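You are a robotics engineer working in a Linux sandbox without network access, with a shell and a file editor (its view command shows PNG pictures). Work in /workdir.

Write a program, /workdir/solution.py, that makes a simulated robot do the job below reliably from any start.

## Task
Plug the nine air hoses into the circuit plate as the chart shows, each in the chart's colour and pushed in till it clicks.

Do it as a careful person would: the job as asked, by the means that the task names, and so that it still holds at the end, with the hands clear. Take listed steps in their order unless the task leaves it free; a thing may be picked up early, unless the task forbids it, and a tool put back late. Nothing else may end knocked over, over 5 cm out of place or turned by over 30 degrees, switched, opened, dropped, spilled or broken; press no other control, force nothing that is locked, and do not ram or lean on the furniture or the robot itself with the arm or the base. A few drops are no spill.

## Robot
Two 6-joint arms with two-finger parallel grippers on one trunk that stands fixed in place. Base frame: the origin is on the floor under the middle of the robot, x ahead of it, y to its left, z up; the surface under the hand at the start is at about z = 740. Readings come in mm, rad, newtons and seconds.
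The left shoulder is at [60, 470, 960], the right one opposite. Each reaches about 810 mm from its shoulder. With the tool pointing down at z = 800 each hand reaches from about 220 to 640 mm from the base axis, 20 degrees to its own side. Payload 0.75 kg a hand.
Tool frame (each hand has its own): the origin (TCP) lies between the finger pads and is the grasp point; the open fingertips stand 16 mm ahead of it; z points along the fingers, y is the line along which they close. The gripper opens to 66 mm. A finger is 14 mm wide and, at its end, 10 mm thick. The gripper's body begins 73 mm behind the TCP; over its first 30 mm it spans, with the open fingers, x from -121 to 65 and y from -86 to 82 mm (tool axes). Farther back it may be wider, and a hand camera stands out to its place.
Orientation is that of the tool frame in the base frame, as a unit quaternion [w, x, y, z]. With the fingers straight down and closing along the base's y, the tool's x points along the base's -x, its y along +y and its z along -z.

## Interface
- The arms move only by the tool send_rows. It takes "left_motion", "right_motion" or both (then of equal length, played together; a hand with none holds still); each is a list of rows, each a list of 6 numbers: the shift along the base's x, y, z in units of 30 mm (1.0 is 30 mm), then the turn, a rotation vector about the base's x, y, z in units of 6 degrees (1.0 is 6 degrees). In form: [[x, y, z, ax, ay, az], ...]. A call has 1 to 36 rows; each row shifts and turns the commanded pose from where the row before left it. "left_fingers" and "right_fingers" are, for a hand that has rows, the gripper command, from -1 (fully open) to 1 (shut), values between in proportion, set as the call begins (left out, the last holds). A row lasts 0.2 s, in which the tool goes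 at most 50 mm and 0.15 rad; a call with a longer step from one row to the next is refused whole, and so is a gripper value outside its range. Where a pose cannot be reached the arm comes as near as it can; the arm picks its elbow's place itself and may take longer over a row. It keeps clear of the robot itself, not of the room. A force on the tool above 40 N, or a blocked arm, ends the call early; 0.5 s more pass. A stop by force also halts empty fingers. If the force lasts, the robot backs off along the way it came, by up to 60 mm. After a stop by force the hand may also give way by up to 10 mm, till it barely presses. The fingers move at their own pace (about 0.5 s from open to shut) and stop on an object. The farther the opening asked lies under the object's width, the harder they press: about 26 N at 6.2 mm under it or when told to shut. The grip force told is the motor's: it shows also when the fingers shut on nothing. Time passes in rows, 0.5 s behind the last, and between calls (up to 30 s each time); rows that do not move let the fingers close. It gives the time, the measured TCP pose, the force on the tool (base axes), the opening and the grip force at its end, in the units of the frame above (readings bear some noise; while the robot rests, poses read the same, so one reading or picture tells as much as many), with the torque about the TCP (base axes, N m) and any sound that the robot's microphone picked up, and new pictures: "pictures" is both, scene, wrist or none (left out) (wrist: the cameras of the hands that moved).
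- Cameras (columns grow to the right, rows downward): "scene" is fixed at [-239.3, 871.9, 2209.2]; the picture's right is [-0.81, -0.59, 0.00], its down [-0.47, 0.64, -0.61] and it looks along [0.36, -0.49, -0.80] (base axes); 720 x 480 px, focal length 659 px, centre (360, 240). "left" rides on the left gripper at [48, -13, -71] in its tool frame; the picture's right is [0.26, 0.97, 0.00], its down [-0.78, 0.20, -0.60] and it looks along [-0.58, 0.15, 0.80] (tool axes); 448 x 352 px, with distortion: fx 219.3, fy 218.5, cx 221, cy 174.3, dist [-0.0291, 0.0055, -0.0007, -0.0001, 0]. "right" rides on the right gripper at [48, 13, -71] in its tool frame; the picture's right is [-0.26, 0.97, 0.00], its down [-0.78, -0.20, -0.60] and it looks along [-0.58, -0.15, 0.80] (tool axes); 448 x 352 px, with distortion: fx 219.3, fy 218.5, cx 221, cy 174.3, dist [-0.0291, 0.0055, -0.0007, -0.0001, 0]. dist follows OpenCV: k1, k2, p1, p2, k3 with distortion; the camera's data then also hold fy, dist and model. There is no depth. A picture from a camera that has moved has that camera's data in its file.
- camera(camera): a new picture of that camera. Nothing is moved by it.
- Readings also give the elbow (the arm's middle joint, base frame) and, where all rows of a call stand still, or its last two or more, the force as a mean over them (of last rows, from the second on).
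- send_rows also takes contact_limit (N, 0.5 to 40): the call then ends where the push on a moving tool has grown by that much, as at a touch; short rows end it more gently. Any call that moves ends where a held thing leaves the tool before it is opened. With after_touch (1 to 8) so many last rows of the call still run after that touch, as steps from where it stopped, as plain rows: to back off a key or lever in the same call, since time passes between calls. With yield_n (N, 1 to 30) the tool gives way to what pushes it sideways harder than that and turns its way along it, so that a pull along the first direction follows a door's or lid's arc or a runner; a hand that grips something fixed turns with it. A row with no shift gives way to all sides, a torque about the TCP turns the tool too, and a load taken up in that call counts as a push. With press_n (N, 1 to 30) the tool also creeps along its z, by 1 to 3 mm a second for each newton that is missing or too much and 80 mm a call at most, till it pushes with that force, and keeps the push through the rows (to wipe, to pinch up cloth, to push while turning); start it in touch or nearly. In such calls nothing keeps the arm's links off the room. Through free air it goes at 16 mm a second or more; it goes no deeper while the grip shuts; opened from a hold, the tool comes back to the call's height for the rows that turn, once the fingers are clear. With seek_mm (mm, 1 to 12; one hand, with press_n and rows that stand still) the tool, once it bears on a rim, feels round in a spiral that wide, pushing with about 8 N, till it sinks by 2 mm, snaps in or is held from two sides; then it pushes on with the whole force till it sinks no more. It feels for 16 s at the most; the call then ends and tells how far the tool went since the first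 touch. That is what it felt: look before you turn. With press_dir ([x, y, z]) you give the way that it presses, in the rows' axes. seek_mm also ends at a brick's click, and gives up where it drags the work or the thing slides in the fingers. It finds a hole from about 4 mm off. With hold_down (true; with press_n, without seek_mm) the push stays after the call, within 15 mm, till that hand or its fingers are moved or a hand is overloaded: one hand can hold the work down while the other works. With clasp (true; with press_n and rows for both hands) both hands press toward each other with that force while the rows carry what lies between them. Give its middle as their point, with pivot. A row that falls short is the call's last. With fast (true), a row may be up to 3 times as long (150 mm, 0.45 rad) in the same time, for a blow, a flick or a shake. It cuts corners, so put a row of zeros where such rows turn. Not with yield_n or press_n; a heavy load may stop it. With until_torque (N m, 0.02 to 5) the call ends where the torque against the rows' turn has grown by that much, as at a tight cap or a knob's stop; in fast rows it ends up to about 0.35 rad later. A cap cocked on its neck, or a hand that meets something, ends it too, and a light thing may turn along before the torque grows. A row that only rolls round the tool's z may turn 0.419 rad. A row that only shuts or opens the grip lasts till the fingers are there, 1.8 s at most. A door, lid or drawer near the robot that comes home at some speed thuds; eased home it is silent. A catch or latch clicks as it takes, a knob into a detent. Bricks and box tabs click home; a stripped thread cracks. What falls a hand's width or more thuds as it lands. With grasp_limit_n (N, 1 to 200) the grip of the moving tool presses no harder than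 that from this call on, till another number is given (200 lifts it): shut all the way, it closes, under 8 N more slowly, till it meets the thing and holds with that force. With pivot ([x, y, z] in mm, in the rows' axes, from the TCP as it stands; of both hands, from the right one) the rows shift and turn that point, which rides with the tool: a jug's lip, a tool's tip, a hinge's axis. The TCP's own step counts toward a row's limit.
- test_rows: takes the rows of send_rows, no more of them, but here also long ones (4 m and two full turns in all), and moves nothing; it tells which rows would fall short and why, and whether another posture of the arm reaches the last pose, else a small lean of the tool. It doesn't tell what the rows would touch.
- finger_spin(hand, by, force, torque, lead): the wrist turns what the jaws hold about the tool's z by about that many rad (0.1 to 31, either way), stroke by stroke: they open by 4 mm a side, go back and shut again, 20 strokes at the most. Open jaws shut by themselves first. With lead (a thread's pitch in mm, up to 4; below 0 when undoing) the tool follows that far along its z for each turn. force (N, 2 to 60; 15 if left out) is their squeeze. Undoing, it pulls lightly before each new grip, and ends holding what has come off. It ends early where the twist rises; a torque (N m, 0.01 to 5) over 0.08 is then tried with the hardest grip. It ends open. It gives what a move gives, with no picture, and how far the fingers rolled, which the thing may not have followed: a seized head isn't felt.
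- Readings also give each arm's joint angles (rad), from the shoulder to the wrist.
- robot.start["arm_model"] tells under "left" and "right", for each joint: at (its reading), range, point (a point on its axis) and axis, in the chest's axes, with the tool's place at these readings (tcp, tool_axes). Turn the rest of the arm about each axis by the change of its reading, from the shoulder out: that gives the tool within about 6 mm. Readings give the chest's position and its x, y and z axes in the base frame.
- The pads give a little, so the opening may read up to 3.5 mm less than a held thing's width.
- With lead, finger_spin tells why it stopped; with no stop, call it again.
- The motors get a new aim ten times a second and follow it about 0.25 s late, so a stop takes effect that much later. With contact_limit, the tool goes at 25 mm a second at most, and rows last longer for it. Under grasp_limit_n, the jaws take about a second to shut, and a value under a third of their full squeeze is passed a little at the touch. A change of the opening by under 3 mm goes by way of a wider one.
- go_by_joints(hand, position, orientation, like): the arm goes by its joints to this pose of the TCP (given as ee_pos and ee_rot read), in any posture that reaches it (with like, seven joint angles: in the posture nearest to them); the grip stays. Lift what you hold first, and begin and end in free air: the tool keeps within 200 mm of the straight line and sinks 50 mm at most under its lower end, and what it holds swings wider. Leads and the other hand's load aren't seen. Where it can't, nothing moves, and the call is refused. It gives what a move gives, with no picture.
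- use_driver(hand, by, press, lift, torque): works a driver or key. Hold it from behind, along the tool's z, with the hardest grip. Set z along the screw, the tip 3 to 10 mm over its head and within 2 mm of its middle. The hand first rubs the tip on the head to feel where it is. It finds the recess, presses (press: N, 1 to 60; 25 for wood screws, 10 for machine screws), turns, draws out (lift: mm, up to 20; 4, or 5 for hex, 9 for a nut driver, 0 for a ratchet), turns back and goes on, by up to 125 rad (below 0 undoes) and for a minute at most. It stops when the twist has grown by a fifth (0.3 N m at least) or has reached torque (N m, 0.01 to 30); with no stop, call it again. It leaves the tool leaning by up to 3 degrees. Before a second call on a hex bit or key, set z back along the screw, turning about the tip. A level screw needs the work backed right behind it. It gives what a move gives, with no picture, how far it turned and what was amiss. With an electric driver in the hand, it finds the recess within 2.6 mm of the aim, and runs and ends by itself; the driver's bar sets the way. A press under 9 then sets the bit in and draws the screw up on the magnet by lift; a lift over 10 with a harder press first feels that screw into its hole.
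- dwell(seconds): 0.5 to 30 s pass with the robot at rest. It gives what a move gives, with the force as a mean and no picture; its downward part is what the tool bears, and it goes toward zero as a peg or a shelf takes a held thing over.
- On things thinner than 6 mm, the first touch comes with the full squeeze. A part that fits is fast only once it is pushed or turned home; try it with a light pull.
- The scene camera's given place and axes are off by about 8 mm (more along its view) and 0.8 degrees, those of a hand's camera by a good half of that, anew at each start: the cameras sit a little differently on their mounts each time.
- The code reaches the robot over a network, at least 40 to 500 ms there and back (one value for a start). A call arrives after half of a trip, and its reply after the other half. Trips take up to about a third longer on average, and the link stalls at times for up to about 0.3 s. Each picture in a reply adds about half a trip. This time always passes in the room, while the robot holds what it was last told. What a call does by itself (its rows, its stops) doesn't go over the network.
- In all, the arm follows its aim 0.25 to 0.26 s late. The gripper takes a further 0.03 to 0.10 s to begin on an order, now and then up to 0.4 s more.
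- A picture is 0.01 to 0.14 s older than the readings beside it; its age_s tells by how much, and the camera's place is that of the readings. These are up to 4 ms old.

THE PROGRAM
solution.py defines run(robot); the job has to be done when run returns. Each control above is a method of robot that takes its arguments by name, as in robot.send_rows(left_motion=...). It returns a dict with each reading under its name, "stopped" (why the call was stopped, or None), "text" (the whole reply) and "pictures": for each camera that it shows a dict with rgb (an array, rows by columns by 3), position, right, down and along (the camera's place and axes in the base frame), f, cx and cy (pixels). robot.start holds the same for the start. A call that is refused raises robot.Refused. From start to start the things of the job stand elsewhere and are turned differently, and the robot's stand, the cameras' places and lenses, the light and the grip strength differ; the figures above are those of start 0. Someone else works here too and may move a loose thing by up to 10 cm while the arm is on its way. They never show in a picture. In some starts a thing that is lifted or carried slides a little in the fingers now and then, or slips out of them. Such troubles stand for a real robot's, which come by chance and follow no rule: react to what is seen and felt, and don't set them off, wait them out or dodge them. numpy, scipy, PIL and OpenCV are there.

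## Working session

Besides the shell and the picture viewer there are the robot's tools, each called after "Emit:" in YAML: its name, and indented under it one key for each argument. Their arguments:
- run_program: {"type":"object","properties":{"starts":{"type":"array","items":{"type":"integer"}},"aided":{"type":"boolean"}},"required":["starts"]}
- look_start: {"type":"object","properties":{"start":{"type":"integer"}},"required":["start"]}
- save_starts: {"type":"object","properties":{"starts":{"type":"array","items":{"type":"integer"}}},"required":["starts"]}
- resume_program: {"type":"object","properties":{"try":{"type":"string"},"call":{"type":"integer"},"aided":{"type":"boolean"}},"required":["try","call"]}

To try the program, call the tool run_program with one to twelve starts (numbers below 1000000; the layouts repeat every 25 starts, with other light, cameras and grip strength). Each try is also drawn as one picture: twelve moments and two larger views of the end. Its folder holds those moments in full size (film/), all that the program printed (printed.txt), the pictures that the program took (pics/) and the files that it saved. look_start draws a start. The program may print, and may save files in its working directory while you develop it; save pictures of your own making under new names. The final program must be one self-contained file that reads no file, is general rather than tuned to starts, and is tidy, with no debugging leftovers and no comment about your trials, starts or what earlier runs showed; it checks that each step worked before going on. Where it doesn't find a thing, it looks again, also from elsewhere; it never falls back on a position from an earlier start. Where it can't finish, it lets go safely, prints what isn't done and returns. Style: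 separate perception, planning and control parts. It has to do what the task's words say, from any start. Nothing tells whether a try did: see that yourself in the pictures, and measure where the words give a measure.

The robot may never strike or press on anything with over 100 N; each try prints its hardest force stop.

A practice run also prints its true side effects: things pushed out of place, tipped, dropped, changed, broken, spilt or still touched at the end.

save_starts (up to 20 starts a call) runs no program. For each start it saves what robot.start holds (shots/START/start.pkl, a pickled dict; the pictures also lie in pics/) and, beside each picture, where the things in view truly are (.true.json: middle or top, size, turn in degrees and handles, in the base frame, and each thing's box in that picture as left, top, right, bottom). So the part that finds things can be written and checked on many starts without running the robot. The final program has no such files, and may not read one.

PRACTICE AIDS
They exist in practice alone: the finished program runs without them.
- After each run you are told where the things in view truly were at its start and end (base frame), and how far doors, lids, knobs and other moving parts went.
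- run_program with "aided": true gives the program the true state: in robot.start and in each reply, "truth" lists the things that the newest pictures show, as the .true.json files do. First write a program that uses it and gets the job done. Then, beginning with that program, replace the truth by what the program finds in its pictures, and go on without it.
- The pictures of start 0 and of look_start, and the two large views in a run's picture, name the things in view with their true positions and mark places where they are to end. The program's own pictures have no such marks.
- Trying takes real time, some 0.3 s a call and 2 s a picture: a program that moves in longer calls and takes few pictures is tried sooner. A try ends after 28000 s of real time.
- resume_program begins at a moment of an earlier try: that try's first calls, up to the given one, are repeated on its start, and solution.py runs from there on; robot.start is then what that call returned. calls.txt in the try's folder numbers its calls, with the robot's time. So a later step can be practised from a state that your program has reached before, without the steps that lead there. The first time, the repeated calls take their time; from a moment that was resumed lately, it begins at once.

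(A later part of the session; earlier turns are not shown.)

```bash
cd /workdir; cat src/f_job.py
```

```text
# =============================================================================
# Control: the skills
# =============================================================================

# Views of the plate for the left hand (mirrored for the right): place from the plate's origin, azimuth and tilt.
PLATE_VIEWS = [((-30, 90, 108), -20, 0), ((-10, 60, 98), -55, 10), ((0, 60, 68), -80, 45),
               ((-30, 30, 68), -15, 45), ((20, 150, 108), -95, 10)]
# Where to look for hoses on the table, from the plate's origin, for the left hand (mirrored for the right).
TABLE_VIEWS = [(-30, 345), (150, 345), (-60, 460), (130, 460), (-80, 250), (260, 330)]


class Skills:
    """What the two hands can do with a hose. Every skill checks its result and raises Trouble if it fails."""

    def __init__(self, rig):
        self.rig = rig
        self.seated = set()                             # ports that have their plug
        self.grips = {hand: None for hand in HANDS}     # the plug that a hand holds, in its tool frame
        self.colour, self.ports = None, ()              # of the hose in hand
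        self.setbacks = []
        self.sighted = {}                               # for each colour, the view that last showed it
        self.random = np.random.default_rng(0)

    @property
    def scene(self):
        return Scene(self.rig.calibration.plate(), self.seated, self.setbacks)

    def begin(self, colour, ports):
        self.colour, self.ports, self.setbacks = colour, ports, []

    def setback(self, hand, message):
        """Remember the pose at which a step has failed, and return the Trouble to raise."""
        self.setbacks.append((hand, self.rig.pose(hand)))
        return Trouble(message)

    def holders(self):
        """The hands that hold the hose, going by their openings."""
        for hand, grip in self.grips.items():
            if self.rig.width(hand) < 1.2:
                self.grips[hand] = None
            elif grip and self.rig.width(hand) < 5 and not by_the_neck(grip):
                self.grips[hand] = NECK_GRIP
        return [hand for hand in HANDS if self.grips[hand]]

    def require_hold(self, *hands):
        if not set(hands) <= set(self.holders()):
            raise Trouble('the hose has slipped out of the fingers')

    def anchors(self):
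        """The ports in which the hose in hand is seated."""
        return [name for name in self.ports if name in self.seated]

    # ---- moving about ----

    def travel(self, goals, speed=160.0, openings=None):
        """Take hands to one of their goal postures, clear of the scene and without stretching the hose."""
        rig, scene, holders = self.rig, self.scene, self.holders()
        fixed = [seated_plug(scene.port(name)) for name in self.anchors()]

        def load(poses):
            ends = fixed + [AIR_GRIP.carried(poses[hand]) for hand in holders]
            cost = sum(scene.obstruction(self.grips[hand].carried(poses[hand])) for hand in holders)
            if holders and len(ends) == 1:
                hanging = ends[0].point(-HANG_AHEAD)[:2], ends[0].centre[2] - HOSE_LENGTH[self.colour] + 28
                cost += scene.obstruction(Plug(np.r_[hanging], -UP))
            if holders and len(ends) == 2:
                cost += tautness(free_length(self.colour, *(self.grips[hand] for hand in holders)), ends)
            return cost

        widths = {hand: HOLDING if hand in holders else max(rig.openings[hand], (openings or {}).get(hand, 0))
                  for hand in HANDS}
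        paths = route(scene, {hand: rig.posture(hand) for hand in HANDS}, goals, widths, load)
        self.check(rig.follow(paths, min(speed, 120.0) if set(holders) & set(goals) else speed, openings), *goals)

    def glide(self, goals, speed=80.0):
        self.check(self.rig.glide(goals, speed=speed), *goals)

    def check(self, reply, *hands):
        if reply['stopped']:
            raise [self.setback(hand, f"a move was stopped: {reply['stopped']}") for hand in hands][0]

    def rest(self, *hands):
        self.travel({hand: rest_postures(self.scene, hand) for hand in hands}, 200.0)

    def withdraw(self, hand):
        """Draw the empty fingers back and go out of the way."""
        pose = self.rig.pose(hand)
        self.glide({hand: pose.shifted(-60 * pose.R[:, 2])})
        self.rest(hand)

    def regroup(self):
        """After a failed step, take empty hands out of the way and raise the others off the plate."""
        rig = self.rig
        rig.wait(1.0)
        holders = self.holders()
        for hand in HANDS:
            if hand not in holders and norm(rig.pose(hand).p - forward(hand, rest_postures(self.scene, hand)[0]).p) > 30:
                rig.fingers(hand, max(rig.openings[hand], RELEASE_OPENING))
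                self.withdraw(hand)
        rise = TABLE_Z + PORT_HEIGHT + 70 - min((rig.pose(hand).p[2] for hand in holders), default=np.inf)
        if rise > 5:
            self.glide({hand: rig.pose(hand).shifted(rise * UP) for hand in holders}, 60.0)
        for hand in holders:
            self.inspect_grip(hand)

    # ---- looking ----

    def survey(self, hand):
        """Find the plate and calibrate an arm on its ports."""
        calibration, good = self.rig.calibration, 0
        for count, (place, azimuth, tilt) in enumerate(PLATE_VIEWS * 4):
            offset = np.multiply(place, [1, SIDE[hand], 1]) + (count >= 5) * self.random.uniform([-60, -60, 0], 60)
            pose = Pose(calibration.plate().p + offset, leaning(np.radians(azimuth) * SIDE[hand], np.radians(tilt)))
            self.travel({hand: postures_near(hand, pose)}, 200.0)
            picture = self.rig.look(hand)
            good += calibration.search(picture) if good < 2 else len(calibration.learn(picture, 8)) >= 3
            if good == len(PLATE_VIEWS):
                calibration.refit()
                return self.rest(hand)
        raise Trouble(f'the {hand} camera does not find the plate')

    def find_hose(self):
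        """Look over the table till a plug that can be picked is in view."""
        views = [(hand, view) for view in TABLE_VIEWS for hand in HANDS[::-1]]
        options = []
        for hand, (x, y) in sorted(views, key=lambda view: view != self.sighted.get(self.colour)):
            place = np.r_[self.scene.plate.p[:2] + [x, y * SIDE[hand]], TABLE_Z]
            self.travel({hand: viewing_postures(hand, place, 235)}, 200.0, {hand: FULL_OPENING})
            picture = self.rig.look(hand)
            plugs = {colour: lying_plugs(picture, colour) for colour in TINTS}
            self.sighted.update({colour: (hand, (x, y)) for colour in plugs if plugs[colour]})
            options.append(plan_pick(self.scene, plugs[self.colour], sum(plugs.values(), [])))
            if cheapest(options)[0] < 15 * len(options):
                break
        return chosen(cheapest(options), f'pick a {self.colour} hose')

    def inspect_grip(self, hand, picture=None):
        """Measure anew how the plug sits in the fingers."""
        if not by_the_neck(self.grips[hand]):
            picture = picture or self.rig.look(hand)
            self.grips[hand] = held_plug(picture, self.colour, self.rig.pose(hand), self.grips[hand])
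        return self.grips[hand]

    # ---- taking hold and letting go ----

    def close(self, hand, plug):
        """Shut the fingers on a plug or on its hose's neck."""
        grip = plug.carried(self.rig.pose(hand).inverse())
        self.rig.fingers(hand, 0)
        narrowest, widest = (1.2, 10) if by_the_neck(grip) else (9.5, 16)
        if not narrowest < self.rig.width(hand) < widest:
            raise self.setback(hand, 'the fingers have missed the plug')
        self.grips[hand] = grip
        self.inspect_grip(hand)

    def pick(self):
        """Pick a hose off the table by one plug and lift it till it hangs."""
        rig = self.rig
        plug, hand, grip, q = self.find_hose()
        if rig.pose(OTHER[hand]).p[2] < 1000:
            self.rest(OTHER[hand])
        self.travel({hand: [shifted_posture(hand, q, 50 * UP)]}, openings={hand: PICK_OPENING})
        for height in (14, 5):
            seen = [(norm(other.centre - plug.centre), other) for other in lying_plugs(rig.look(hand), self.colour)]
            distance, other = cheapest(seen)
            if distance > 20 or other.axis @ plug.axis < 0.8:
                self.setbacks.append((hand, forward(hand, q)))
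                raise Trouble('the plug is not where it was')
            plug = other
            goal = pose_around(plug, grip, heading(-plug.axis))
            if height > 10:
                self.glide({hand: goal.shifted(height * UP)}, 60.0)
            else:
                rig.settle(hand, goal.shifted(height * UP), 1.5, 2)
        rig.settle(hand, goal, 1.2, 2)
        self.close(hand, plug)
        self.glide({hand: goal.shifted(70 * UP - 25 * plug.axis)})
        lifted = posture_near(hand, lifted_pose(hand, goal, plug, HOSE_LENGTH[self.colour]), rig.posture(hand))
        self.check(rig.follow({hand: [rig.posture(hand), lifted]}, 120.0), hand)
        self.require_hold(hand)

    def hand_over(self, handover):
        """Let the free plug hang where planned and take hold of it with the other hand."""
        rig, taker, grip, azimuth = self.rig, handover.taker, handover.grip, handover.azimuth
        self.travel({handover.holder: [handover.holding]})
        plug = Plug(handover.place, -UP)
        for stage in STAND_OFFS:
            goal, first = stand_off(pose_around(grasp_target(plug, grip), grip, azimuth), stage), stage is STAND_OFFS[0]
            if first:
                self.travel({taker: [posture_near(taker, goal, handover.taking)]}, openings={taker: FULL_OPENING})
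            else:
                self.glide({taker: goal})
            self.require_hold(handover.holder)
            plug = hanging_plug(rig.look(taker), self.colour, plug, 70 if first else 25)
            note('hanging', plug and P(plug))
            if plug is None:
                raise self.setback(taker, 'the hanging plug is not in view')
        rig.settle(taker, pose_around(grasp_target(plug, grip), grip, azimuth), 1.5, 3)
        self.close(taker, grasp_target(plug, grip))
        if not self.anchors():
            self.glide({handover.holder: rig.pose(handover.holder).shifted(-45 * UP)})

    def let_go(self, hand, opening=RELEASE_OPENING):
        self.rig.fingers(hand, opening)
        self.grips[hand] = None
        self.withdraw(hand)

    def pass_on(self, hand, site):
        """With both hands on the hose, leave it hanging from the other one."""
        holder = OTHER[hand]
        handover = chosen(plan_handover(self.scene, self.colour, holder, self.grips[holder], self.grips[hand], site),
                          'pass the hose on')
        self.travel({hand: [handover.taking], holder: [shifted_posture(holder, handover.holding, -40 * UP)]})
        self.require_hold(holder)
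        self.let_go(hand, FULL_OPENING)

    # ---- plugging in ----

    def bring_first(self, hand, ports):
        """Bring a hand's plug over the first port, and the other end near it."""
        other = OTHER[hand]
        way, waiting = chosen(plan_first_plug(self.scene, self.colour, hand, ports, self.grips), f'reach {ports[0]}')
        self.travel({hand: [way.over(100)], other: [shifted_posture(other, waiting, 55 * UP)]})
        self.require_hold(hand, other)
        self.glide({hand: forward(hand, way.over(45)), other: forward(other, waiting)})
        return way

    def bring_second(self, hand, name):
        way = chosen(cheapest(ways_to(self.scene, hand, name, self.grips[hand])), f'reach {name}')
        self.travel({hand: [way.over(60)]}, 90.0)
        return way

    def tip(self, hand):
        return self.rig.pose(hand).to_world(self.grips[hand].tip)

    def plug_in(self, way):
        """Guide the plug to its port by the camera, feel for the hole and push till it clicks."""
        rig, hand, port, search = self.rig, way.hand, way.port, HoleSearch(way.azimuth)

        def aim(height):
            return pose_around(plug_over(port + search.best(), height), self.grips[hand], way.azimuth)

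        for attempt in range(9):
            if attempt % 3 == 0:
                self.glide({hand: aim(18)}, 60.0)
                self.require_hold(hand)
                picture = rig.look(hand)
                fit = fit_for_plugging(self.inspect_grip(hand, picture))
                port, _ = rig.calibration.port_as_seen(picture, way.name, self.seated)
                note('held', P(self.grips[hand]), 'port', _, port - way.port)
                if not fit:
                    raise Trouble('the plug has shifted in the fingers')
            for height in (9, 4):
                self.check(rig.nudge(hand, rig.pose(hand).step_to(aim(height))), hand)
            note('above', (self.tip(hand) - port) @ about_z(way.azimuth), 'for', search.best() @ about_z(way.azimuth))
            rig.heard('snap')
            rig.exert(hand, aim(-1.5).p - rig.pose(hand).p, [-2 * UP])
            landing = self.tip(hand) - port
            note('landing', landing @ about_z(way.azimuth))
            if self.seat(hand, port):
                note('SEATED', way.name, hand, attempt, landing @ about_z(way.azimuth), (self.tip(hand) - port) @ about_z(way.azimuth))
                self.seated.add(way.name)
                rig.exert(hand, 0 * UP, [0 * UP])
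                return
            search.missed(landing)
        raise self.setback(hand, f'the plug does not click into {way.name}')

    def seat(self, hand, port):
        """Push the plug home, or else draw it out again. True if the port has taken it."""
        for fresh_grip in (False, True):
            if fresh_grip:
                self.rig.exert(hand, 0 * UP, [0 * UP])
                self.rig.fingers(hand, RELEASE_OPENING)
                self.rig.fingers(hand, 0)
            if self.push_home(hand, port):
                return True
            if self.draw_out(hand, port):
                return False
        if self.tip(hand)[2] > port[2] - PIN_LENGTH + 3:
            raise self.setback(hand, 'the plug is stuck half way in its port')
        return True

    def work(self, hand, shift, force, stuck):
        """Push or pull a plug along its pin; a stuck one is rocked to and fro meanwhile."""
        outward = unit((self.tip(hand) - SHOULDER[hand]) * [1, 1, 0])
        self.rig.exert(hand, shift * UP, [force * UP + sway * outward for sway in ((-6, 6, 0) if stuck else (0,))])
        self.require_hold(hand)

    def push_home(self, hand, port):
        """Push ever harder while the pin sinks into the port. True at the click, False if it bears on the rim."""
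        stuck = False
        for force in (5, 8, 11, 13, 15, 17, 17):
            before, rocked = self.tip(hand)[2], stuck
            self.work(hand, -2.0, -force, stuck)
            offset = self.tip(hand) - port
            note('push', force, offset)
            if self.rig.heard('snap'):
                return True
            stuck = before - self.tip(hand)[2] < 0.7
            if rocked and stuck and offset[2] > -2.5 or offset[2] < -PIN_LENGTH - 4 or norm(offset[:2]) > 7:
                break
        return False

    def draw_out(self, hand, port):
        """Lift a plug that has not clicked clear of its port. False if the port holds it fast."""
        for force in (3, 6, 9, 12, 12):
            self.work(hand, 6.0 if force == 3 else 3.0, force, force > 6)
            if self.tip(hand)[2] > port[2] + 4:
                return True
        return False


# =============================================================================
# Control: the job
# =============================================================================

class Job:
    """Works through the chart, choosing each step from what the hands hold and which ports are done."""

    def __init__(self, robot):
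        self.skills = Skills(Rig(robot))
        self.roles = {}

    def prepare(self):
        skills = self.skills
        for hand in HANDS:
            skills.rig.home(hand, min(rest_postures(skills.scene, hand), key=strain))
        for hand in HANDS:
            skills.survey(hand)

    def step(self):
        """Do the next thing for the hose in hand."""
        skills = self.skills
        if skills.anchors():
            self.step_to_second_port()
        else:
            self.step_to_first_port()

    def step_to_first_port(self):
        skills = self.skills
        colour, ports, scene, grips, holders = skills.colour, skills.ports, skills.scene, skills.grips, skills.holders()
        if ports not in self.roles:
            self.roles[ports] = chosen(plan_roles(scene, colour, ports), f'reach {ports[0]} and {ports[1]}')
        (first, name), (second, last) = self.roles[ports]
        site = (scene.port(name) + scene.port(last)) / 2
        wanted = {hand: AIR_GRIP if hand in (first, second) else NECK_GRIP for hand in HANDS}
        amiss = [hand for hand in holders
                 if not (by_the_neck(grips[hand]) if wanted[hand] is NECK_GRIP else fit_for_plugging(grips[hand]))]
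        if not holders:
            skills.pick()
        elif len(holders) == 1:
            hand = holders[0]
            skills.hand_over(chosen(plan_handover(scene, colour, hand, grips[hand], wanted[OTHER[hand]], site), 'hand over'))
        elif amiss:
            skills.pass_on(amiss[0], site)
        else:
            skills.plug_in(skills.bring_first(first, (name, last)))
            skills.let_go(first)

    def step_to_second_port(self):
        skills = self.skills
        colour, scene, grips, holders = skills.colour, skills.scene, skills.grips, skills.holders()
        anchor, = skills.anchors()
        name, = set(skills.ports) - {anchor}
        necks = [hand for hand in holders if by_the_neck(grips[hand])]
        ready = [hand for hand in holders if fit_for_plugging(grips[hand])]
        if not holders:
            raise Trouble('lost')
        elif len(holders) == 2:
            skills.let_go(OTHER[(ready or necks or holders)[0]])
        elif necks:
            skills.hand_over(chosen(plan_neck_handover(scene, colour, necks[0], anchor), 'take the plug'))
        elif ready:
            skills.plug_in(skills.bring_second(ready[0], name))
            skills.let_go(ready[0])
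        else:
            handover = chosen(plan_neck_handover(scene, colour, OTHER[holders[0]], anchor), 'take the hose')
            skills.hand_over(handover.reversed(grips[holders[0]]))
```

```bash
cd /workdir; cat dev/x7.py dev/rec.py dev/mk.sh dev/ed.py dev/lib.py dev/t20.py; ls dev runs | head -150
```

```text
E6=np.array([1,1,1,57,57,57])
def P(pl): return f'{pl.centre.round(1)} ax{pl.axis.round(2)*1} q{pl.quality:.2f} ang {np.degrees(np.arctan2(pl.axis[0],pl.axis[2])):.1f}'
def _wrap(cls,name,after=None):
    f=getattr(cls,name)
    def g(self,*a,**k):
        note('>>',name,*[x for x in a if isinstance(x,(str,tuple))]); r=f(self,*a,**k)
        if after: after(self,a,r)
        return r
    setattr(cls,name,g)
for _n in ('survey','pick','hand_over','let_go','pass_on','bring_first','bring_second','plug_in','regroup'): _wrap(Skills,_n)
_wrap(Skills,'close',lambda s,a,r: note('expected',P(a[1].carried(s.rig.pose(a[0]).inverse())),'got',P(s.grips[a[0]])))
_wrap(Skills,'find_hose',lambda s,a,r: note(P(r[0]),r[1],np.degrees(grip_angle(r[2]))))
_wrap(Rig,'settle',lambda s,a,r: note('left',s.pose(a[0]).step_to(a[1])*E6))
def save(job,name):
    sk=job.skills; checkpoint(sk.rig,name,state={k:v for k,v in sk.__dict__.items() if k not in('rig','random')},roles=job.roles)
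def reload(robot,path):
    d=restore(path); job=Job(robot); job.skills.rig=d['rig']; job.skills.__dict__.update(d['state']); job.roles=d['roles']; return job
def go(robot):
    if RESUME: job=reload(robot,RESUME)
    else: job=Job(robot); job.prepare()
    troubles=0; sk=job.skills
    for colour,*ports in CHART[:NH]:
        if sk.seated.issuperset(ports): continue
        if sk.ports!=tuple(ports): sk.begin(colour,tuple(ports))
        troubles=0
        while not sk.seated.issuperset(ports):
            save(job,str(REC.n))
            try: job.step()
            except Trouble as e:
                note('TROUBLE',e); print('TROUBLE',REC.n,ports,str(e)[:70]); troubles+=1
                if troubles>=MAXT or str(e)=='lost': return
                try: sk.regroup()
                except Trouble as e: note('TROUBLE in regroup',e)
    save(job,str(REC.n)); print('done')
def run(robot): harness(go,robot)

# ---------------- development only ----------------
import pickle, traceback, time, copy
np.set_printoptions(precision=2, suppress=True, linewidth=200)
D=np.radians
class Rec:
    def __init__(s,robot): s.r=robot; s.start=robot.start; s.Refused=robot.Refused; s.n=0; s.f=open('log.txt','w'); s.pics=[]; s.moves=[]; s.t0=time.time(); s.last=dict(robot.start)
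    def __getattr__(s,name):
        def call(**k):
            o=getattr(s.r,name)(**k); s.n+=1; s.last.update(o)
            ex={a:b for a,b in o.items() if a not in('stopped','text','t','pictures','truth','chest position','chest axes','stops so far') and not a.startswith(('left_','right_')) and 'joints allow' not in a}
            if name=='camera': s.f.write(f'{s.n} camera {k}\n')
            else:
                hs=[h for h in HANDS if h+'_motion' in k or k.get('hand')==h]
                s.f.write(f"{s.n} {name} t={o.get('t')} "+' '.join(f"{h} n={len(k.get(h+'_motion',[]))} p={o[h+'_ee_pos']} F={o[h+'_ft_force']} w={o[h+'_width']}" for h in hs)+f" {({a:b for a,b in k.items() if not a.endswith('motion') and a!='pictures'}) or ''} {(o.get('stopped') or '')[:110]} {({a:b for a,b in ex.items() if not a.startswith('stopped')}) or ''}\n")
            s.f.flush(); return o
        return call
def note(*a):
    REC.f.write('   # '+' '.join(str(x.round(2) if isinstance(x,np.ndarray) else round(x,2) if isinstance(x,float) else x) for x in a)+'\n'); REC.f.flush()
_look=Rig.look
def _look2(self,hand):
    p=_look(self,hand); REC.pics.append((REC.n,p,{h:self.pose(h) for h in HANDS})); return p
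Rig.look=_look2
_send=Rig.send
def _send2(self,commands,*a,**k):
    o=_send(self,commands,*a,**k)
    for h in commands: REC.moves.append((REC.n,h,commands[h][-1],{x:y for x,y in o.items() if x.startswith(h) or x=='stopped'},k))
    return o
Rig.send=_send2
def plain(o):
    if isinstance(o,Picture): return {'__cls':'Picture',**{k:plain(v) for k,v in o.__dict__.items() if k not in('colours','brightness','brass','_purity')},'_purity':{}}
    if type(o).__name__ in globals() and hasattr(o,'__dict__') and not isinstance(o,(Rec,np.ndarray)): return {'__cls':type(o).__name__,**{k:plain(v) for k,v in o.__dict__.items() if k not in('robot','rig')}}
    if isinstance(o,dict): return {k:plain(v) for k,v in o.items()}
    if isinstance(o,(list,tuple)): return type(o)(plain(v) for v in o)
    return o
def unplain(o):
    if isinstance(o,dict):
        d={k:unplain(v) for k,v in o.items() if k!='__cls'}
        if '__cls' not in o: return d
        x=object.__new__(globals()[o['__cls']]); x.__dict__.update(d); return x
    if isinstance(o,(list,tuple)): return type(o)(unplain(v) for v in o)
    return o
def checkpoint(rig,name,**extra):
    note('CHECKPOINT',name,REC.n); pickle.dump(plain(dict(rig=rig,**extra)),open(f'cp_{name}.pkl','wb'))
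def restore(path):
    d=unplain(pickle.load(open('/workdir/runs/'+path,'rb'))); d['rig'].robot=REC; return d
def harness(fn,robot):
    global REC
    REC=Rec(robot)
    try: fn(REC)
    except Exception: note(traceback.format_exc()); print(traceback.format_exc()[-600:])
    finally:
        pickle.dump(plain(REC.pics),open('pics.pkl','wb')); pickle.dump(plain(REC.moves),open('moves.pkl','wb')); note('real',time.time()-REC.t0)
#!/bin/bash
cd /workdir; (cat src/[a-z]_*.py dev/rec.py dev/$1.py; echo "RESUME=None;NH=9;MAXT=2"; echo "$2") > solution.py; python3 -m py_compile solution.py
def sub(path,old,new,count=1):
    path='/workdir/src/'+path if '/' not in path else path
    s=open(path).read(); assert old in s,(path,old); open(path,'w').write(s.replace(old,new) if count==0 else s.replace(old,new,count))
def between(path,a,b,new):
    path='/workdir/src/'+path if '/' not in path else path
    s=open(path).read(); i=s.index(a); j=s.index(b,i) if b else len(s); open(path,'w').write(s[:i]+new+s[j:])
C,D_,E_,F='c_plugs.py','d_plan.py','e_control.py','f_job.py'
import glob,pickle,sys,time,os
for _f in sorted(glob.glob('/workdir/src/[a-z]_*.py')): exec(compile(open(_f).read(),_f,'exec'))
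np.set_printoptions(precision=2, suppress=True, linewidth=200)
def pics_of(path):
    L=pickle.load(open(path,'rb')); V=[]
    for i,o in enumerate(L):
        for h in HANDS:
            if h in o.get('pictures',{}) and h+'_ee_pos' in o:
                p=Picture(h,o['pictures'][h],joint_angles(o,h)); p.i=i; p.o=o; V.append(p)
    return V
sys.path.insert(0,"/workdir/dev"); from mont import mont
def drawplug(im,p,plug,col=(0,255,0),S=1):
    pts,_=outline(p,plug); f=lambda P: np.round(((np.clip(p.project(P),-2000,2000)+.5)*S-.5)*8).astype(np.int32)
    cv2.polylines(im,[f(pts)],True,col,1,cv2.LINE_AA,3); cv2.polylines(im,[f(plug.point(np.array([BARREL_HALF,BARREL_HALF+PIN_LENGTH])))],False,col,1,cv2.LINE_AA,3)
def big(p,S=1): return cv2.resize(p.rgb[...,::-1].copy(),None,fx=S,fy=S,interpolation=cv2.INTER_CUBIC)
def crop(p,plugs,P=None,half=50,S=4):
    im=big(p,S)
    for pl,c in zip(plugs,[(0,255,0),(255,0,255),(255,255,0),(255,255,255)]*9): drawplug(im,p,pl,c,S)
    uv=(p.project(plugs[0].centre if P is None else P)+.5)*S
    return cv2.getRectSubPix(im,(2*half*S,)*2,(float(round(uv[0]))+.5,float(round(uv[1]))+.5))
exec(open('/workdir/dev/rec.py').read().replace('Rig.look=_look2','').replace('Rig.send=_send2',''))
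def load(run): return {n:(p,T) for n,p,T in unplain(pickle.load(open(f'/workdir/runs/{run}/pics.pkl','rb')))}
def moves(run): return unplain(pickle.load(open(f'/workdir/runs/{run}/moves.pkl','rb')))
exec(open('/workdir/dev/lib.py').read())
def desc(w,sc):
    after=sc.with_ports(w.name); ps=[(p,HOLDING,sc) for p in w.inward]+[(p,RELEASE_OPENING,sc if i<2 else after) for i,p in enumerate(w.outward)]
    hard=min((gaps_to_hand(w.hand,p,o,sc.plugs).min()-7 for p,o,s in ps),default=99) if len(sc.plugs) else 99
    soft=min(gaps_to_hand(w.hand,p,o,s.hoses).min() if len(s.hoses) else 99 for p,o,s in ps)
    return f'{w.hand[0]}:{w.name:3s} az{np.degrees(w.azimuth):4.0f} sh{w.seated[1]:.2f} q4{w.seated[4]:5.2f} h{hard:3.0f} s{soft:3.0f}'
def show(scene,colour,ports):
    t=time.time(); cost,roles=plan_roles(scene,colour,ports); t=time.time()-t
    if not roles: return 999,'none'
    (h,a),(k,b)=roles
    grips={h:AIR_GRIP,OTHER[h]:NECK_GRIP if h==k else AIR_GRIP}
    _,(w,q)=plan_first_plug(scene,colour,h,(a,b),grips); half=scene.with_ports(a); w2=ways_to(half,k,b,AIR_GRIP)[0][1]
    T=forward(OTHER[h],q); s=f'{cost:4.0f} {desc(w,scene)} | {desc(w2,half)} | wait {(T.p-w.port).round()} az{np.degrees(heading(T.R[:,2])):.0f} t{t:.1f}'
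    if h==k:
        c,H=plan_neck_handover(half,colour,OTHER[h],a); s+=f' neck {c:.0f} {(H.place-w.port).round()} az{np.degrees(H.azimuth):.0f}'
    return cost,s
LAY=[(358,-67,-2.7),(418,-70,3),(419,-129,-2.3),(456,-117,1.3),(453,-70,0)]
if __name__=='__main__':
  for x,y,yaw in [LAY[int(i)] for i in sys.argv[1]]:
    scene=Scene(Pose([x,y,792.5],about_z(D(yaw)))); print(x,y)
    for colour,*ports in [CHART[int(i)] for i in (sys.argv[2] if len(sys.argv)>2 else '012345678')]:
        print(show(scene,colour,ports)[1]); scene=scene.with_ports(*ports)
dev:
D.pkl
ba.py
ba0.pkl
ba1.pkl
ba14.pkl
ba2.pkl
ba20.pkl
ba8.pkl
base.py
body.pkl
cal0.pkl
cal1.pkl
cal14.pkl
cal2.pkl
cal20.pkl
cal8.pkl
d_plan_old.py
e1.py
e2.py
e3.py
e4.py
e5.py
ed.py
err.py
err2.py
last_solution.py
layouts.pkl
lg.sh
lib.py
mk.sh
mont.py
order_0_46.pkl
order_0_54.pkl
order_1_54.pkl
order_2_54.pkl
order_3_54.pkl
order_4_54.pkl
play.py
rec.py
src_018
t1.py
t10.py
t11.py
t12.py
t13.py
t14.py
t15.py
t16.py
t17.py
t18.py
t19.py
t2.py
t20.py
t21.py
t22.py
t23.py
t24.py
t25.py
t26.py
t27.py
t28.py
t29.py
t3.py
t30.py
t31.py
t4.py
t5.py
t6.py
t7.py
t8.py
t9.py
v1.py
v2.py
v3.py
v4.py
x1.py
x2.py
x3.py
x4.py
x5.py
x6.py
x7.py
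x8.py
x9.py

runs:
003_start0
004_start2
005_start2
006_start0
006_start1
006_start14
006_start2
006_start20
006_start8
007_start20
007_start8
008_start0
008_start8
009_start0
009_start8
010_start0
010_start8
011_start0
012_start0
013_start0
014_start0
014_start18
014_start8
015_start0
015_start8
016_start0
017_start8
018_start0
018_start18
018_start4
018_start8
019_start25
019_start26
019_start27
019_start29
019_start33
019_start34
019_start43
019_start48
020_start0
```

```bash
cd /workdir; for r in runs/019_*; do echo == $r; grep -n "TROUBLE\|Traceback" $r/log.txt | cut -c1-170; grep -c "SEATED" $r/log.txt; done; grep -h "out of reach\|short" runs/019_*/log.txt | cut -c1-420 | head -30
```

```text
== runs/019_start25
682:   # TROUBLE the hanging plug is not in view
1083:   # TROUBLE the plug does not click into V1
1208:   # TROUBLE a move was stopped: stopped in row 3 (left hand): the force on the tool passed its limit at 54 N (the readings are from after the stop) (hand on the rob
1214:   # TROUBLE in regroup a move was stopped: stopped in row 3 (left hand): the force on the tool passed its limit at 40 N (the readings are from after the stop) (hand
1219:   # TROUBLE a move was stopped: stopped in row 3 (left hand): the force on the tool passed its limit at 63 N (the readings are from after the stop) (hand on the rob
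1224:   # TROUBLE in regroup a move was stopped: stopped in row 4 (left hand): the force on the tool passed its limit at 46 N (the readings are from after the stop) (hand
1229:   # TROUBLE a move was stopped: stopped in row 3 (left hand): the force on the tool passed its limit at 45 N (the readings are from after the stop) (hand on the rob
1234:   # TROUBLE in regroup a move was stopped: stopped in row 4 (left hand): the force on the tool passed its limit at 43 N (the readings are from after the stop) (hand
1239:   # TROUBLE a move was stopped: stopped in row 3 (left hand): the force on the tool passed its limit at 51 N (the readings are from after the stop) (hand on the rob
1244:   # TROUBLE in regroup a move was stopped: stopped in row 4 (left hand): the force on the tool passed its limit at 40 N (the readings are from after the stop) (hand
1249:   # TROUBLE a move was stopped: stopped in row 3 (left hand): the force on the tool passed its limit at 63 N (the readings are from after the stop) (hand on the rob
1254:   # TROUBLE in regroup a move was stopped: stopped in row 4 (left hand): the force on the tool passed its limit at 43 N (the readings are from after the stop) (hand
1259:   # TROUBLE a move was stopped: stopped in row 3 (left hand): the force on the tool passed its limit at 46 N (the readings are from after the stop) (hand on the rob
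16
== runs/019_start26
847:   # TROUBLE the plug does not click into P3
904:   # TROUBLE the left arm cannot reach [ 557.  345. 1207.]
1062:   # TROUBLE the plug does not click into P2
1344:   # TROUBLE the plug does not click into P1
1483:   # TROUBLE the plug does not click into P1
1660:   # TROUBLE the plug does not click into P1
1778:   # TROUBLE the plug does not click into P1
1888:   # TROUBLE the plug does not click into P1
16
== runs/019_start27
249:   # TROUBLE the plug is not where it was
268:   # TROUBLE the plug is not where it was
293:   # TROUBLE the plug is not where it was
318:   # TROUBLE the plug is not where it was
343:   # TROUBLE the plug is not where it was
4
== runs/019_start29
609:   # TROUBLE the plug is not where it was
983:   # TROUBLE the plug is not where it was
18
== runs/019_start33
377:   # TROUBLE the plug is not where it was
18
== runs/019_start34
526:   # TROUBLE the plug is not where it was
545:   # TROUBLE the plug is not where it was
564:   # TROUBLE the plug is not where it was
585:   # TROUBLE the plug is not where it was
608:   # TROUBLE the plug is not where it was
10
== runs/019_start43
332:   # TROUBLE a move was stopped: stopped in row 8 (right hand): the held thing left the tool; the commanded pose is now the measured one
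467:   # TROUBLE the hanging plug is not in view
866:   # TROUBLE the plug has shifted in the fingers
1066:   # TROUBLE the plug does not click into V14
18
== runs/019_start48
58:   # TROUBLE the hanging plug is not in view
793:   # TROUBLE the plug does not click into P3
914:   # TROUBLE the plug does not click into P3
1065:   # TROUBLE the plug does not click into P3
1165:   # TROUBLE a move was stopped: stopped in row 9 (right hand): the force on the tool passed its limit at 40 N (the readings are from after the stop); the commanded 
1585:   # TROUBLE the plug does not click into S1
1716:   # TROUBLE the plug does not click into S1
1824:   # TROUBLE the plug does not click into S1
18
187 send_rows t=356.1 right n=33 p=[506.7, -361.8, 838.9] F=[0.5, -0.6, 0.0] w=27.9 {'right_fingers': 0.1515151515151515}  {'right hand out of reach, approached as far as the arm can': "row 28 (row 28: the arm can't take that pose from this posture; short by 11.0 mm and 0.105 rad)"}
418 send_rows t=791.4 left n=20 p=[328.0, -90.7, 1058.6] F=[0.3, -0.6, 2.8] w=12.6 right n=20 p=[392.1, -178.7, 976.9] F=[5.0, 5.6, -0.4] w=12.2   {'right hand out of reach, approached as far as the arm can': "row 14 (row 14: the arm can't take that pose from this posture; short by 17.0 mm and 0.052 rad)"}
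445 send_rows t=831.1 right n=13 p=[374.6, -252.6, 890.7] F=[-0.4, 1.3, -4.7] w=26.4   {'right hand out of reach, approached as far as the arm can': "row 6 (row 6: the arm can't take that pose from this posture; short by 13.0 mm and 0.07 rad)"}
455 send_rows t=846.3 left n=8 p=[285.7, -108.7, 817.5] F=[-2.5, 9.7, 13.5] w=12.5   {'left hand out of reach, approached as far as the arm can': "row 1 (row 1: the arm would meet the robot's body; short by 4.0 mm and 0.017 rad)"}
456 send_rows t=847.2 left n=10 p=[285.7, -108.7, 817.5] F=[-2.8, 8.6, 13.0] w=12.5   {'left hand out of reach, approached as far as the arm can': "row 1 (row 1: the arm would meet the robot's body; short by 5.0 mm and 0.017 rad)"}
457 send_rows t=848.2 left n=11 p=[285.7, -108.7, 817.5] F=[-2.6, 8.4, 12.5] w=12.5   {'left hand out of reach, approached as far as the arm can': "row 1 (row 1: the arm would meet the robot's body; short by 5.0 mm and 0.017 rad)"}
458 send_rows t=849.3 left n=11 p=[285.7, -108.7, 817.5] F=[-2.1, 9.8, 12.3] w=12.5   {'left hand out of reach, approached as far as the arm can': "row 1 (row 1: the arm would meet the robot's body; short by 5.0 mm and 0.017 rad)"}
477 send_rows t=880.5 left n=6 p=[284.9, -105.8, 809.1] F=[1.6, -11.2, -4.6] w=26.2   {'left hand out of reach, approached as far as the arm can': "row 2 (row 2: the arm would meet the robot's body; short by 10.0 mm and 0.0 rad)"}
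494 send_rows t=923.5 left n=12 p=[308.9, 97.1, 1227.9] F=[-2.9, 3.9, -3.7] w=12.4   {'left hand out of reach, approached as far as the arm can': 'row 12 (row 12: the arm is stretched; short by 4.0 mm and 0.017 rad)'}
691 send_rows t=1276.7 left n=2 p=[283.6, -65.5, 819.5] F=[-0.3, 0.4, 11.8] w=12.3   {'left hand out of reach, approached as far as the arm can': "row 2 (row 2: the arm would meet the robot's body; short by 3.0 mm and 0.0 rad)"}
692 send_rows t=1277.9 left n=10 p=[283.6, -65.5, 818.7] F=[-2.6, 5.4, 15.9] w=12.3   {'left hand out of reach, approached as far as the arm can': "row 2 (row 2: the arm would meet the robot's body; short by 6.0 mm and 0.017 rad)"}
693 send_rows t=1278.8 left n=5 p=[283.6, -65.5, 818.6] F=[-1.1, 4.5, 16.3] w=12.3   {'left hand out of reach, approached as far as the arm can': "row 1 (row 1: the arm would meet the robot's body; short by 6.0 mm and 0.017 rad)"}
694 send_rows t=1279.7 left n=11 p=[283.6, -65.5, 818.6] F=[-0.9, 4.9, 16.3] w=12.3   {'left hand out of reach, approached as far as the arm can': "row 1 (row 1: the arm would meet the robot's body; short by 6.0 mm and 0.017 rad)"}
695 send_rows t=1280.7 left n=11 p=[283.6, -65.5, 818.6] F=[-2.5, 3.8, 15.5] w=12.3   {'left hand out of reach, approached as far as the arm can': "row 1 (row 1: the arm would meet the robot's body; short by 6.0 mm and 0.017 rad)"}
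712 send_rows t=1310.6 left n=6 p=[283.8, -60.8, 800.3] F=[0.5, -3.7, -0.4] w=26.8   {'left hand out of reach, approached as far as the arm can': "row 2 (row 2: the arm would meet the robot's body; short by 9.0 mm and 0.0 rad)"}
716 send_rows t=1316.2 left n=6 p=[282.4, -58.6, 802.9] F=[3.8, -3.1, -5.2] w=26.8   {'left hand out of reach, approached as far as the arm can': "row 1 (row 1: the arm would meet the robot's body; short by 8.0 mm and 0.017 rad)"}
431 send_rows t=829.6 left n=3 p=[278.9, -115.2, 821.0] F=[-1.8, 3.7, 7.7] w=12.2   {'left hand out of reach, approached as far as the arm can': "row 3 (row 3: the arm would meet the robot's body; short by 3.0 mm and 0.0 rad)"}
432 send_rows t=830.7 left n=9 p=[278.9, -115.2, 821.0] F=[-1.3, 3.8, 6.3] w=12.2   {'left hand out of reach, approached as far as the arm can': "row 1 (row 1: the arm would meet the robot's body; short by 5.0 mm and 0.0 rad)"}
460 send_rows t=877.6 left n=3 p=[278.3, -117.7, 820.3] F=[-2.0, 7.5, 4.7] w=12.2   {'left hand out of reach, approached as far as the arm can': "row 3 (row 3: the arm would meet the robot's body; short by 3.0 mm and 0.0 rad)"}
461 send_rows t=878.6 left n=4 p=[278.4, -117.8, 820.3] F=[-1.8, 8.9, 4.5] w=12.2   {'left hand out of reach, approached as far as the arm can': "row 1 (row 1: the arm would meet the robot's body; short by 4.0 mm and 0.0 rad)"}
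462 send_rows t=879.6 left n=10 p=[278.4, -117.9, 820.3] F=[-0.6, 7.6, 4.2] w=12.2   {'left hand out of reach, approached as far as the arm can': "row 1 (row 1: the arm would meet the robot's body; short by 6.0 mm and 0.017 rad)"}
466 send_rows t=886.0 left n=3 p=[278.0, -112.6, 820.9] F=[-0.6, 0.5, 2.1] w=12.2   {'left hand out of reach, approached as far as the arm can': "row 3 (row 3: the arm would meet the robot's body; short by 4.0 mm and 0.0 rad)"}
467 send_rows t=887.0 left n=3 p=[278.0, -112.6, 820.7] F=[-0.9, 1.1, 2.3] w=12.2   {'left hand out of reach, approached as far as the arm can': "row 1 (row 1: the arm would meet the robot's body; short by 4.0 mm and 0.0 rad)"}
468 send_rows t=888.0 left n=9 p=[278.0, -112.5, 820.4] F=[-0.1, 1.9, 1.8] w=12.2   {'left hand out of reach, approached as far as the arm can': "row 1 (row 1: the arm would meet the robot's body; short by 6.0 mm and 0.017 rad)"}
473 send_rows t=895.3 left n=3 p=[280.8, -114.3, 819.5] F=[-1.6, 9.6, 3.4] w=12.2   {'left hand out of reach, approached as far as the arm can': "row 2 (row 2: the arm would meet the robot's body; short by 5.0 mm and 0.017 rad)"}
474 send_rows t=896.3 left n=9 p=[280.8, -114.4, 819.4] F=[-1.1, 9.2, 2.7] w=12.2   {'left hand out of reach, approached as far as the arm can': "row 1 (row 1: the arm would meet the robot's body; short by 6.0 mm and 0.017 rad)"}
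481 send_rows t=906.2 left n=3 p=[275.8, -118.1, 820.3] F=[-1.3, 3.4, 2.1] w=12.2   {'left hand out of reach, approached as far as the arm can': "row 2 (row 2: the arm would meet the robot's body; short by 4.0 mm and 0.0 rad)"}
482 send_rows t=907.2 left n=9 p=[275.8, -118.1, 820.2] F=[-0.8, 4.2, 3.6] w=12.2   {'left hand out of reach, approached as far as the arm can': "row 1 (row 1: the arm would meet the robot's body; short by 6.0 mm and 0.017 rad)"}
487 send_rows t=914.6 left n=2 p=[276.6, -114.9, 821.3] F=[-0.4, -1.1, 1.3] w=12.2   {'left hand out of reach, approached as far as the arm can': "row 1 (row 1: the arm would meet the robot's body; short by 4.0 mm and 0.0 rad)"}
488 send_rows t=915.6 left n=9 p=[276.6, -114.8, 821.0] F=[0.3, -0.6, 1.0] w=12.2   {'left hand out of reach, approached as far as the arm can': "row 1 (row 1: the arm would meet the robot's body; short by 5.0 mm and 0.017 rad)"}
```

```bash
cd /workdir; grep -h "SEATED" runs/019_*/log.txt | awk '{print $5}' | sort | uniq -c; grep -n "above\|landing\|SEATED\|held\|>> plug_in" runs/019_start43/log.txt | cut -c1-150 | sed -n 40,140p
```

```text
     88 0
     15 1
      6 2
      7 3
      2 6
534:   # landing [-1.57 -0.03 -3.03]
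541:   # SEATED V4 right 0 [-1.57 -0.03 -3.03] [-1.26 -0.43 -9.51]
550:   # >> plug_in
553:   # held [ 1.3 -0.7  9.7] ax[ 0.82 -0.02  0.57] q0.92 ang 55.3 port True [0.6  0.1  1.16]
556:   # above [0.09 0.26 4.39] for [0. 0. 0.]
558:   # landing [ 0.25  0.01 -2.57]
565:   # SEATED A1 left 0 [ 0.25  0.01 -2.57] [  0.36   0.23 -10.05]
619:   # >> plug_in
622:   # held [2.5 0.1 9.1] ax[0.86 0.02 0.52] q0.79 ang 58.8 port True [-0.47  0.6  -0.31]
625:   # above [1.04 1.08 5.5 ] for [0. 0. 0.]
627:   # landing [-2.69  0.24  0.92]
639:   # above [-1.37 -0.28  2.19] for [0.5 0.  0. ]
641:   # landing [-0.88 -2.95  0.66]
649:   # above [1.37 0.08 5.63] for [0.5 0.  0. ]
651:   # landing [-0.94 -1.43 -0.39]
659:   # held [ 2.8 -0.2  8.8] ax[0.86 0.02 0.51] q0.77 ang 59.2 port False [0. 0. 0.]
662:   # above [-1.95 -4.2   2.27] for [0.5 0.5 0. ]
664:   # landing [-0.95 -4.63 -0.42]
672:   # above [-0.03  0.59  5.04] for [0.5 0.5 0. ]
674:   # landing [ 0.21 -1.99 -0.55]
682:   # above [-0.06 -0.21  3.39] for [0.5 0.5 0. ]
684:   # landing [ 0.73 -1.45 -0.62]
692:   # held [3.  0.  8.3] ax[0.87 0.01 0.49] q0.79 ang 60.9 port False [0. 0. 0.]
695:   # above [-1.35  1.48  0.98] for [0.5 1.  0. ]
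697:   # landing [-1.59  0.93 -2.89]
704:   # SEATED R2 right 6 [-1.59  0.93 -2.89] [-1.49  0.61 -8.78]
713:   # >> plug_in
716:   # held [-0.7 -0.5 13.5] ax[0.78 0.   0.62] q0.90 ang 51.3 port True [0.36 1.1  0.34]
719:   # above [-1.5  -1.63  3.64] for [0. 0. 0.]
721:   # landing [ 0.56 -1.37  0.1 ]
730:   # SEATED V12 left 0 [ 0.56 -1.37  0.1 ] [ 1.54  0.75 -9.06]
821:   # >> plug_in
824:   # held [ 1.3 -0.7 11. ] ax[ 0.81 -0.02  0.59] q0.85 ang 53.8 port True [0.3  0.27 0.17]
827:   # above [ 1.04 -0.51  5.61] for [0. 0. 0.]
829:   # landing [-7.24  1.   -0.39]
835:   # above [0.29 0.26 5.13] for [0. 0. 0.]
837:   # landing [-2.41  0.05  0.3 ]
845:   # above [0.79 0.07 4.05] for [ 0.5 -0.   0. ]
847:   # landing [-3.88  1.44 -3.55]
865:   # held [-2.8 -0.7 14.1] ax[ 0.3  -0.    0.96] q0.67 ang 17.2 port False [-0.2  -0.88  0.78]
904:   # >> plug_in
907:   # held [ 0.  -0.9  7.6] ax[ 0.83 -0.02  0.56] q0.88 ang 56.2 port True [0.39 0.35 0.26]
910:   # above [ 0.27 -0.82  4.32] for [0. 0. 0.]
912:   # landing [ 0.96 -1.41 -0.38]
920:   # above [-1.81 -0.32  3.31] for [-0.5  0.5  0. ]
922:   # landing [-1.42  0.24 -2.01]
929:   # SEATED S2 left 1 [-1.42  0.24 -2.01] [-0.4   0.33 -9.46]
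938:   # >> plug_in
941:   # held [0.8 0.3 9.1] ax[0.82 0.03 0.57] q0.92 ang 55.4 port True [ 0.16  0.22 -0.12]
944:   # above [-0.31 -0.    3.57] for [0. 0. 0.]
946:   # landing [2.34 0.49 0.5 ]
956:   # above [-0.65 -1.01  4.06] for [-0.5 -0.   0. ]
958:   # landing [-1.63  0.71 -1.25]
976:   # above [-1.08  0.52  7.22] for [-0.  -0.5  0. ]
978:   # landing [2.86 2.05 2.34]
988:   # held [ 0.9  0.  10. ] ax[0.81 0.03 0.59] q1.00 ang 53.9 port True [ 0.08  0.15 -0.25]
991:   # above [-1.03 -4.22 -0.29] for [-0.  -0.5  0. ]
993:   # landing [-0.57 -3.04 -0.29]
1011:   # above [ 0.02 -1.64  4.53] for [-0.  -0.5  0. ]
1013:   # landing [0.57 1.49 0.15]
1025:   # above [ 0.34 -1.53  4.85] for [-0.  -0.5  0. ]
1027:   # landing [ 1.83  0.6  -0.1 ]
1035:   # held [0.8 0.3 9.9] ax[0.81 0.01 0.58] q0.96 ang 54.2 port True [0.11 0.38 0.16]
1038:   # above [-0.53 -0.73  2.87] for [-0. -1.  0.]
1040:   # landing [ 3.52  0.34 -0.11]
1048:   # above [0.26 0.48 7.11] for [-0. -1.  0.]
1050:   # landing [ 0.56 -3.31 -0.79]
1058:   # above [-0.01 -1.11  3.54] for [-0.5 -0.5  0. ]
1060:   # landing [ 1.8   0.13 -0.49]
1074:   # >> plug_in
1077:   # held [ 1.   0.4 10. ] ax[0.83 0.01 0.56] q0.79 ang 56.2 port True [-0.47  0.37 -0.52]
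1080:   # above [-0.13 -1.64  4.56] for [0. 0. 0.]
1082:   # landing [ 1.03 -2.41  0.25]
1090:   # above [-0.78  2.1   3.5 ] for [0. 0. 0.]
1092:   # landing [ 0.43 -0.99 -0.31]
1100:   # above [-1.43  0.56  3.58] for [-1.   0.5  0. ]
1102:   # landing [-0.99  0.16 -1.08]
1109:   # SEATED V14 right 2 [-0.99  0.16 -1.08] [ 0.23  0.26 -9.11]
1163:   # >> plug_in
1166:   # held [ 0.9 -0.8 13.6] ax[0.81 0.03 0.59] q0.98 ang 53.8 port True [ 0.1   1.11 -0.76]
1169:   # above [-2.16  0.99  0.21] for [0. 0. 0.]
1171:   # landing [-4.07  2.61 -0.7 ]
1178:   # above [0.73 5.89 5.81] for [0. 0. 0.]
1180:   # landing [-5.03  9.93 -4.85]
1187:   # above [0.01 4.69 5.64] for [0. 0. 0.]
1189:   # landing [-3.08  7.04 -0.36]
1196:   # held [ 0.6 -1.  13.9] ax[0.81 0.02 0.59] q0.94 ang 53.8 port True [ 0.14  0.9  -0.91]
1199:   # above [-0.41  0.83  5.85] for [0. 0. 0.]
1201:   # landing [-2.07  0.18 -0.37]
1209:   # above [-0.16  3.79  4.86] for [ 0.5 -0.   0. ]
1211:   # landing [-2.66  4.59 -0.29]
1220:   # above [0.15 3.08 4.94] for [ 0.5 -0.   0. ]
1222:   # landing [-1.01  3.48 -1.  ]
1231:   # held [ 0.6 -0.8 13.2] ax[0.87 0.01 0.49] q0.96 ang 60.5 port True [-0.05  1.17 -0.96]
1234:   # above [-0.56 -1.26  2.45] for [ 0.5 -0.   0. ]
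1236:   # landing [-1.11  0.6  -5.14]
1241:   # SEATED P3 left 6 [-1.11  0.6  -5.14] [-3.26  1.6  -9.43]
1250:   # >> plug_in
1253:   # held [-0.3  0.  12.1] ax[0.8  0.02 0.59] q0.62 ang 53.5 port True [-0.36  0.57 -0.21]
1256:   # above [0.94 0.08 4.37] for [0. 0. 0.]
1258:   # landing [-1.61  0.11 -0.87]
```

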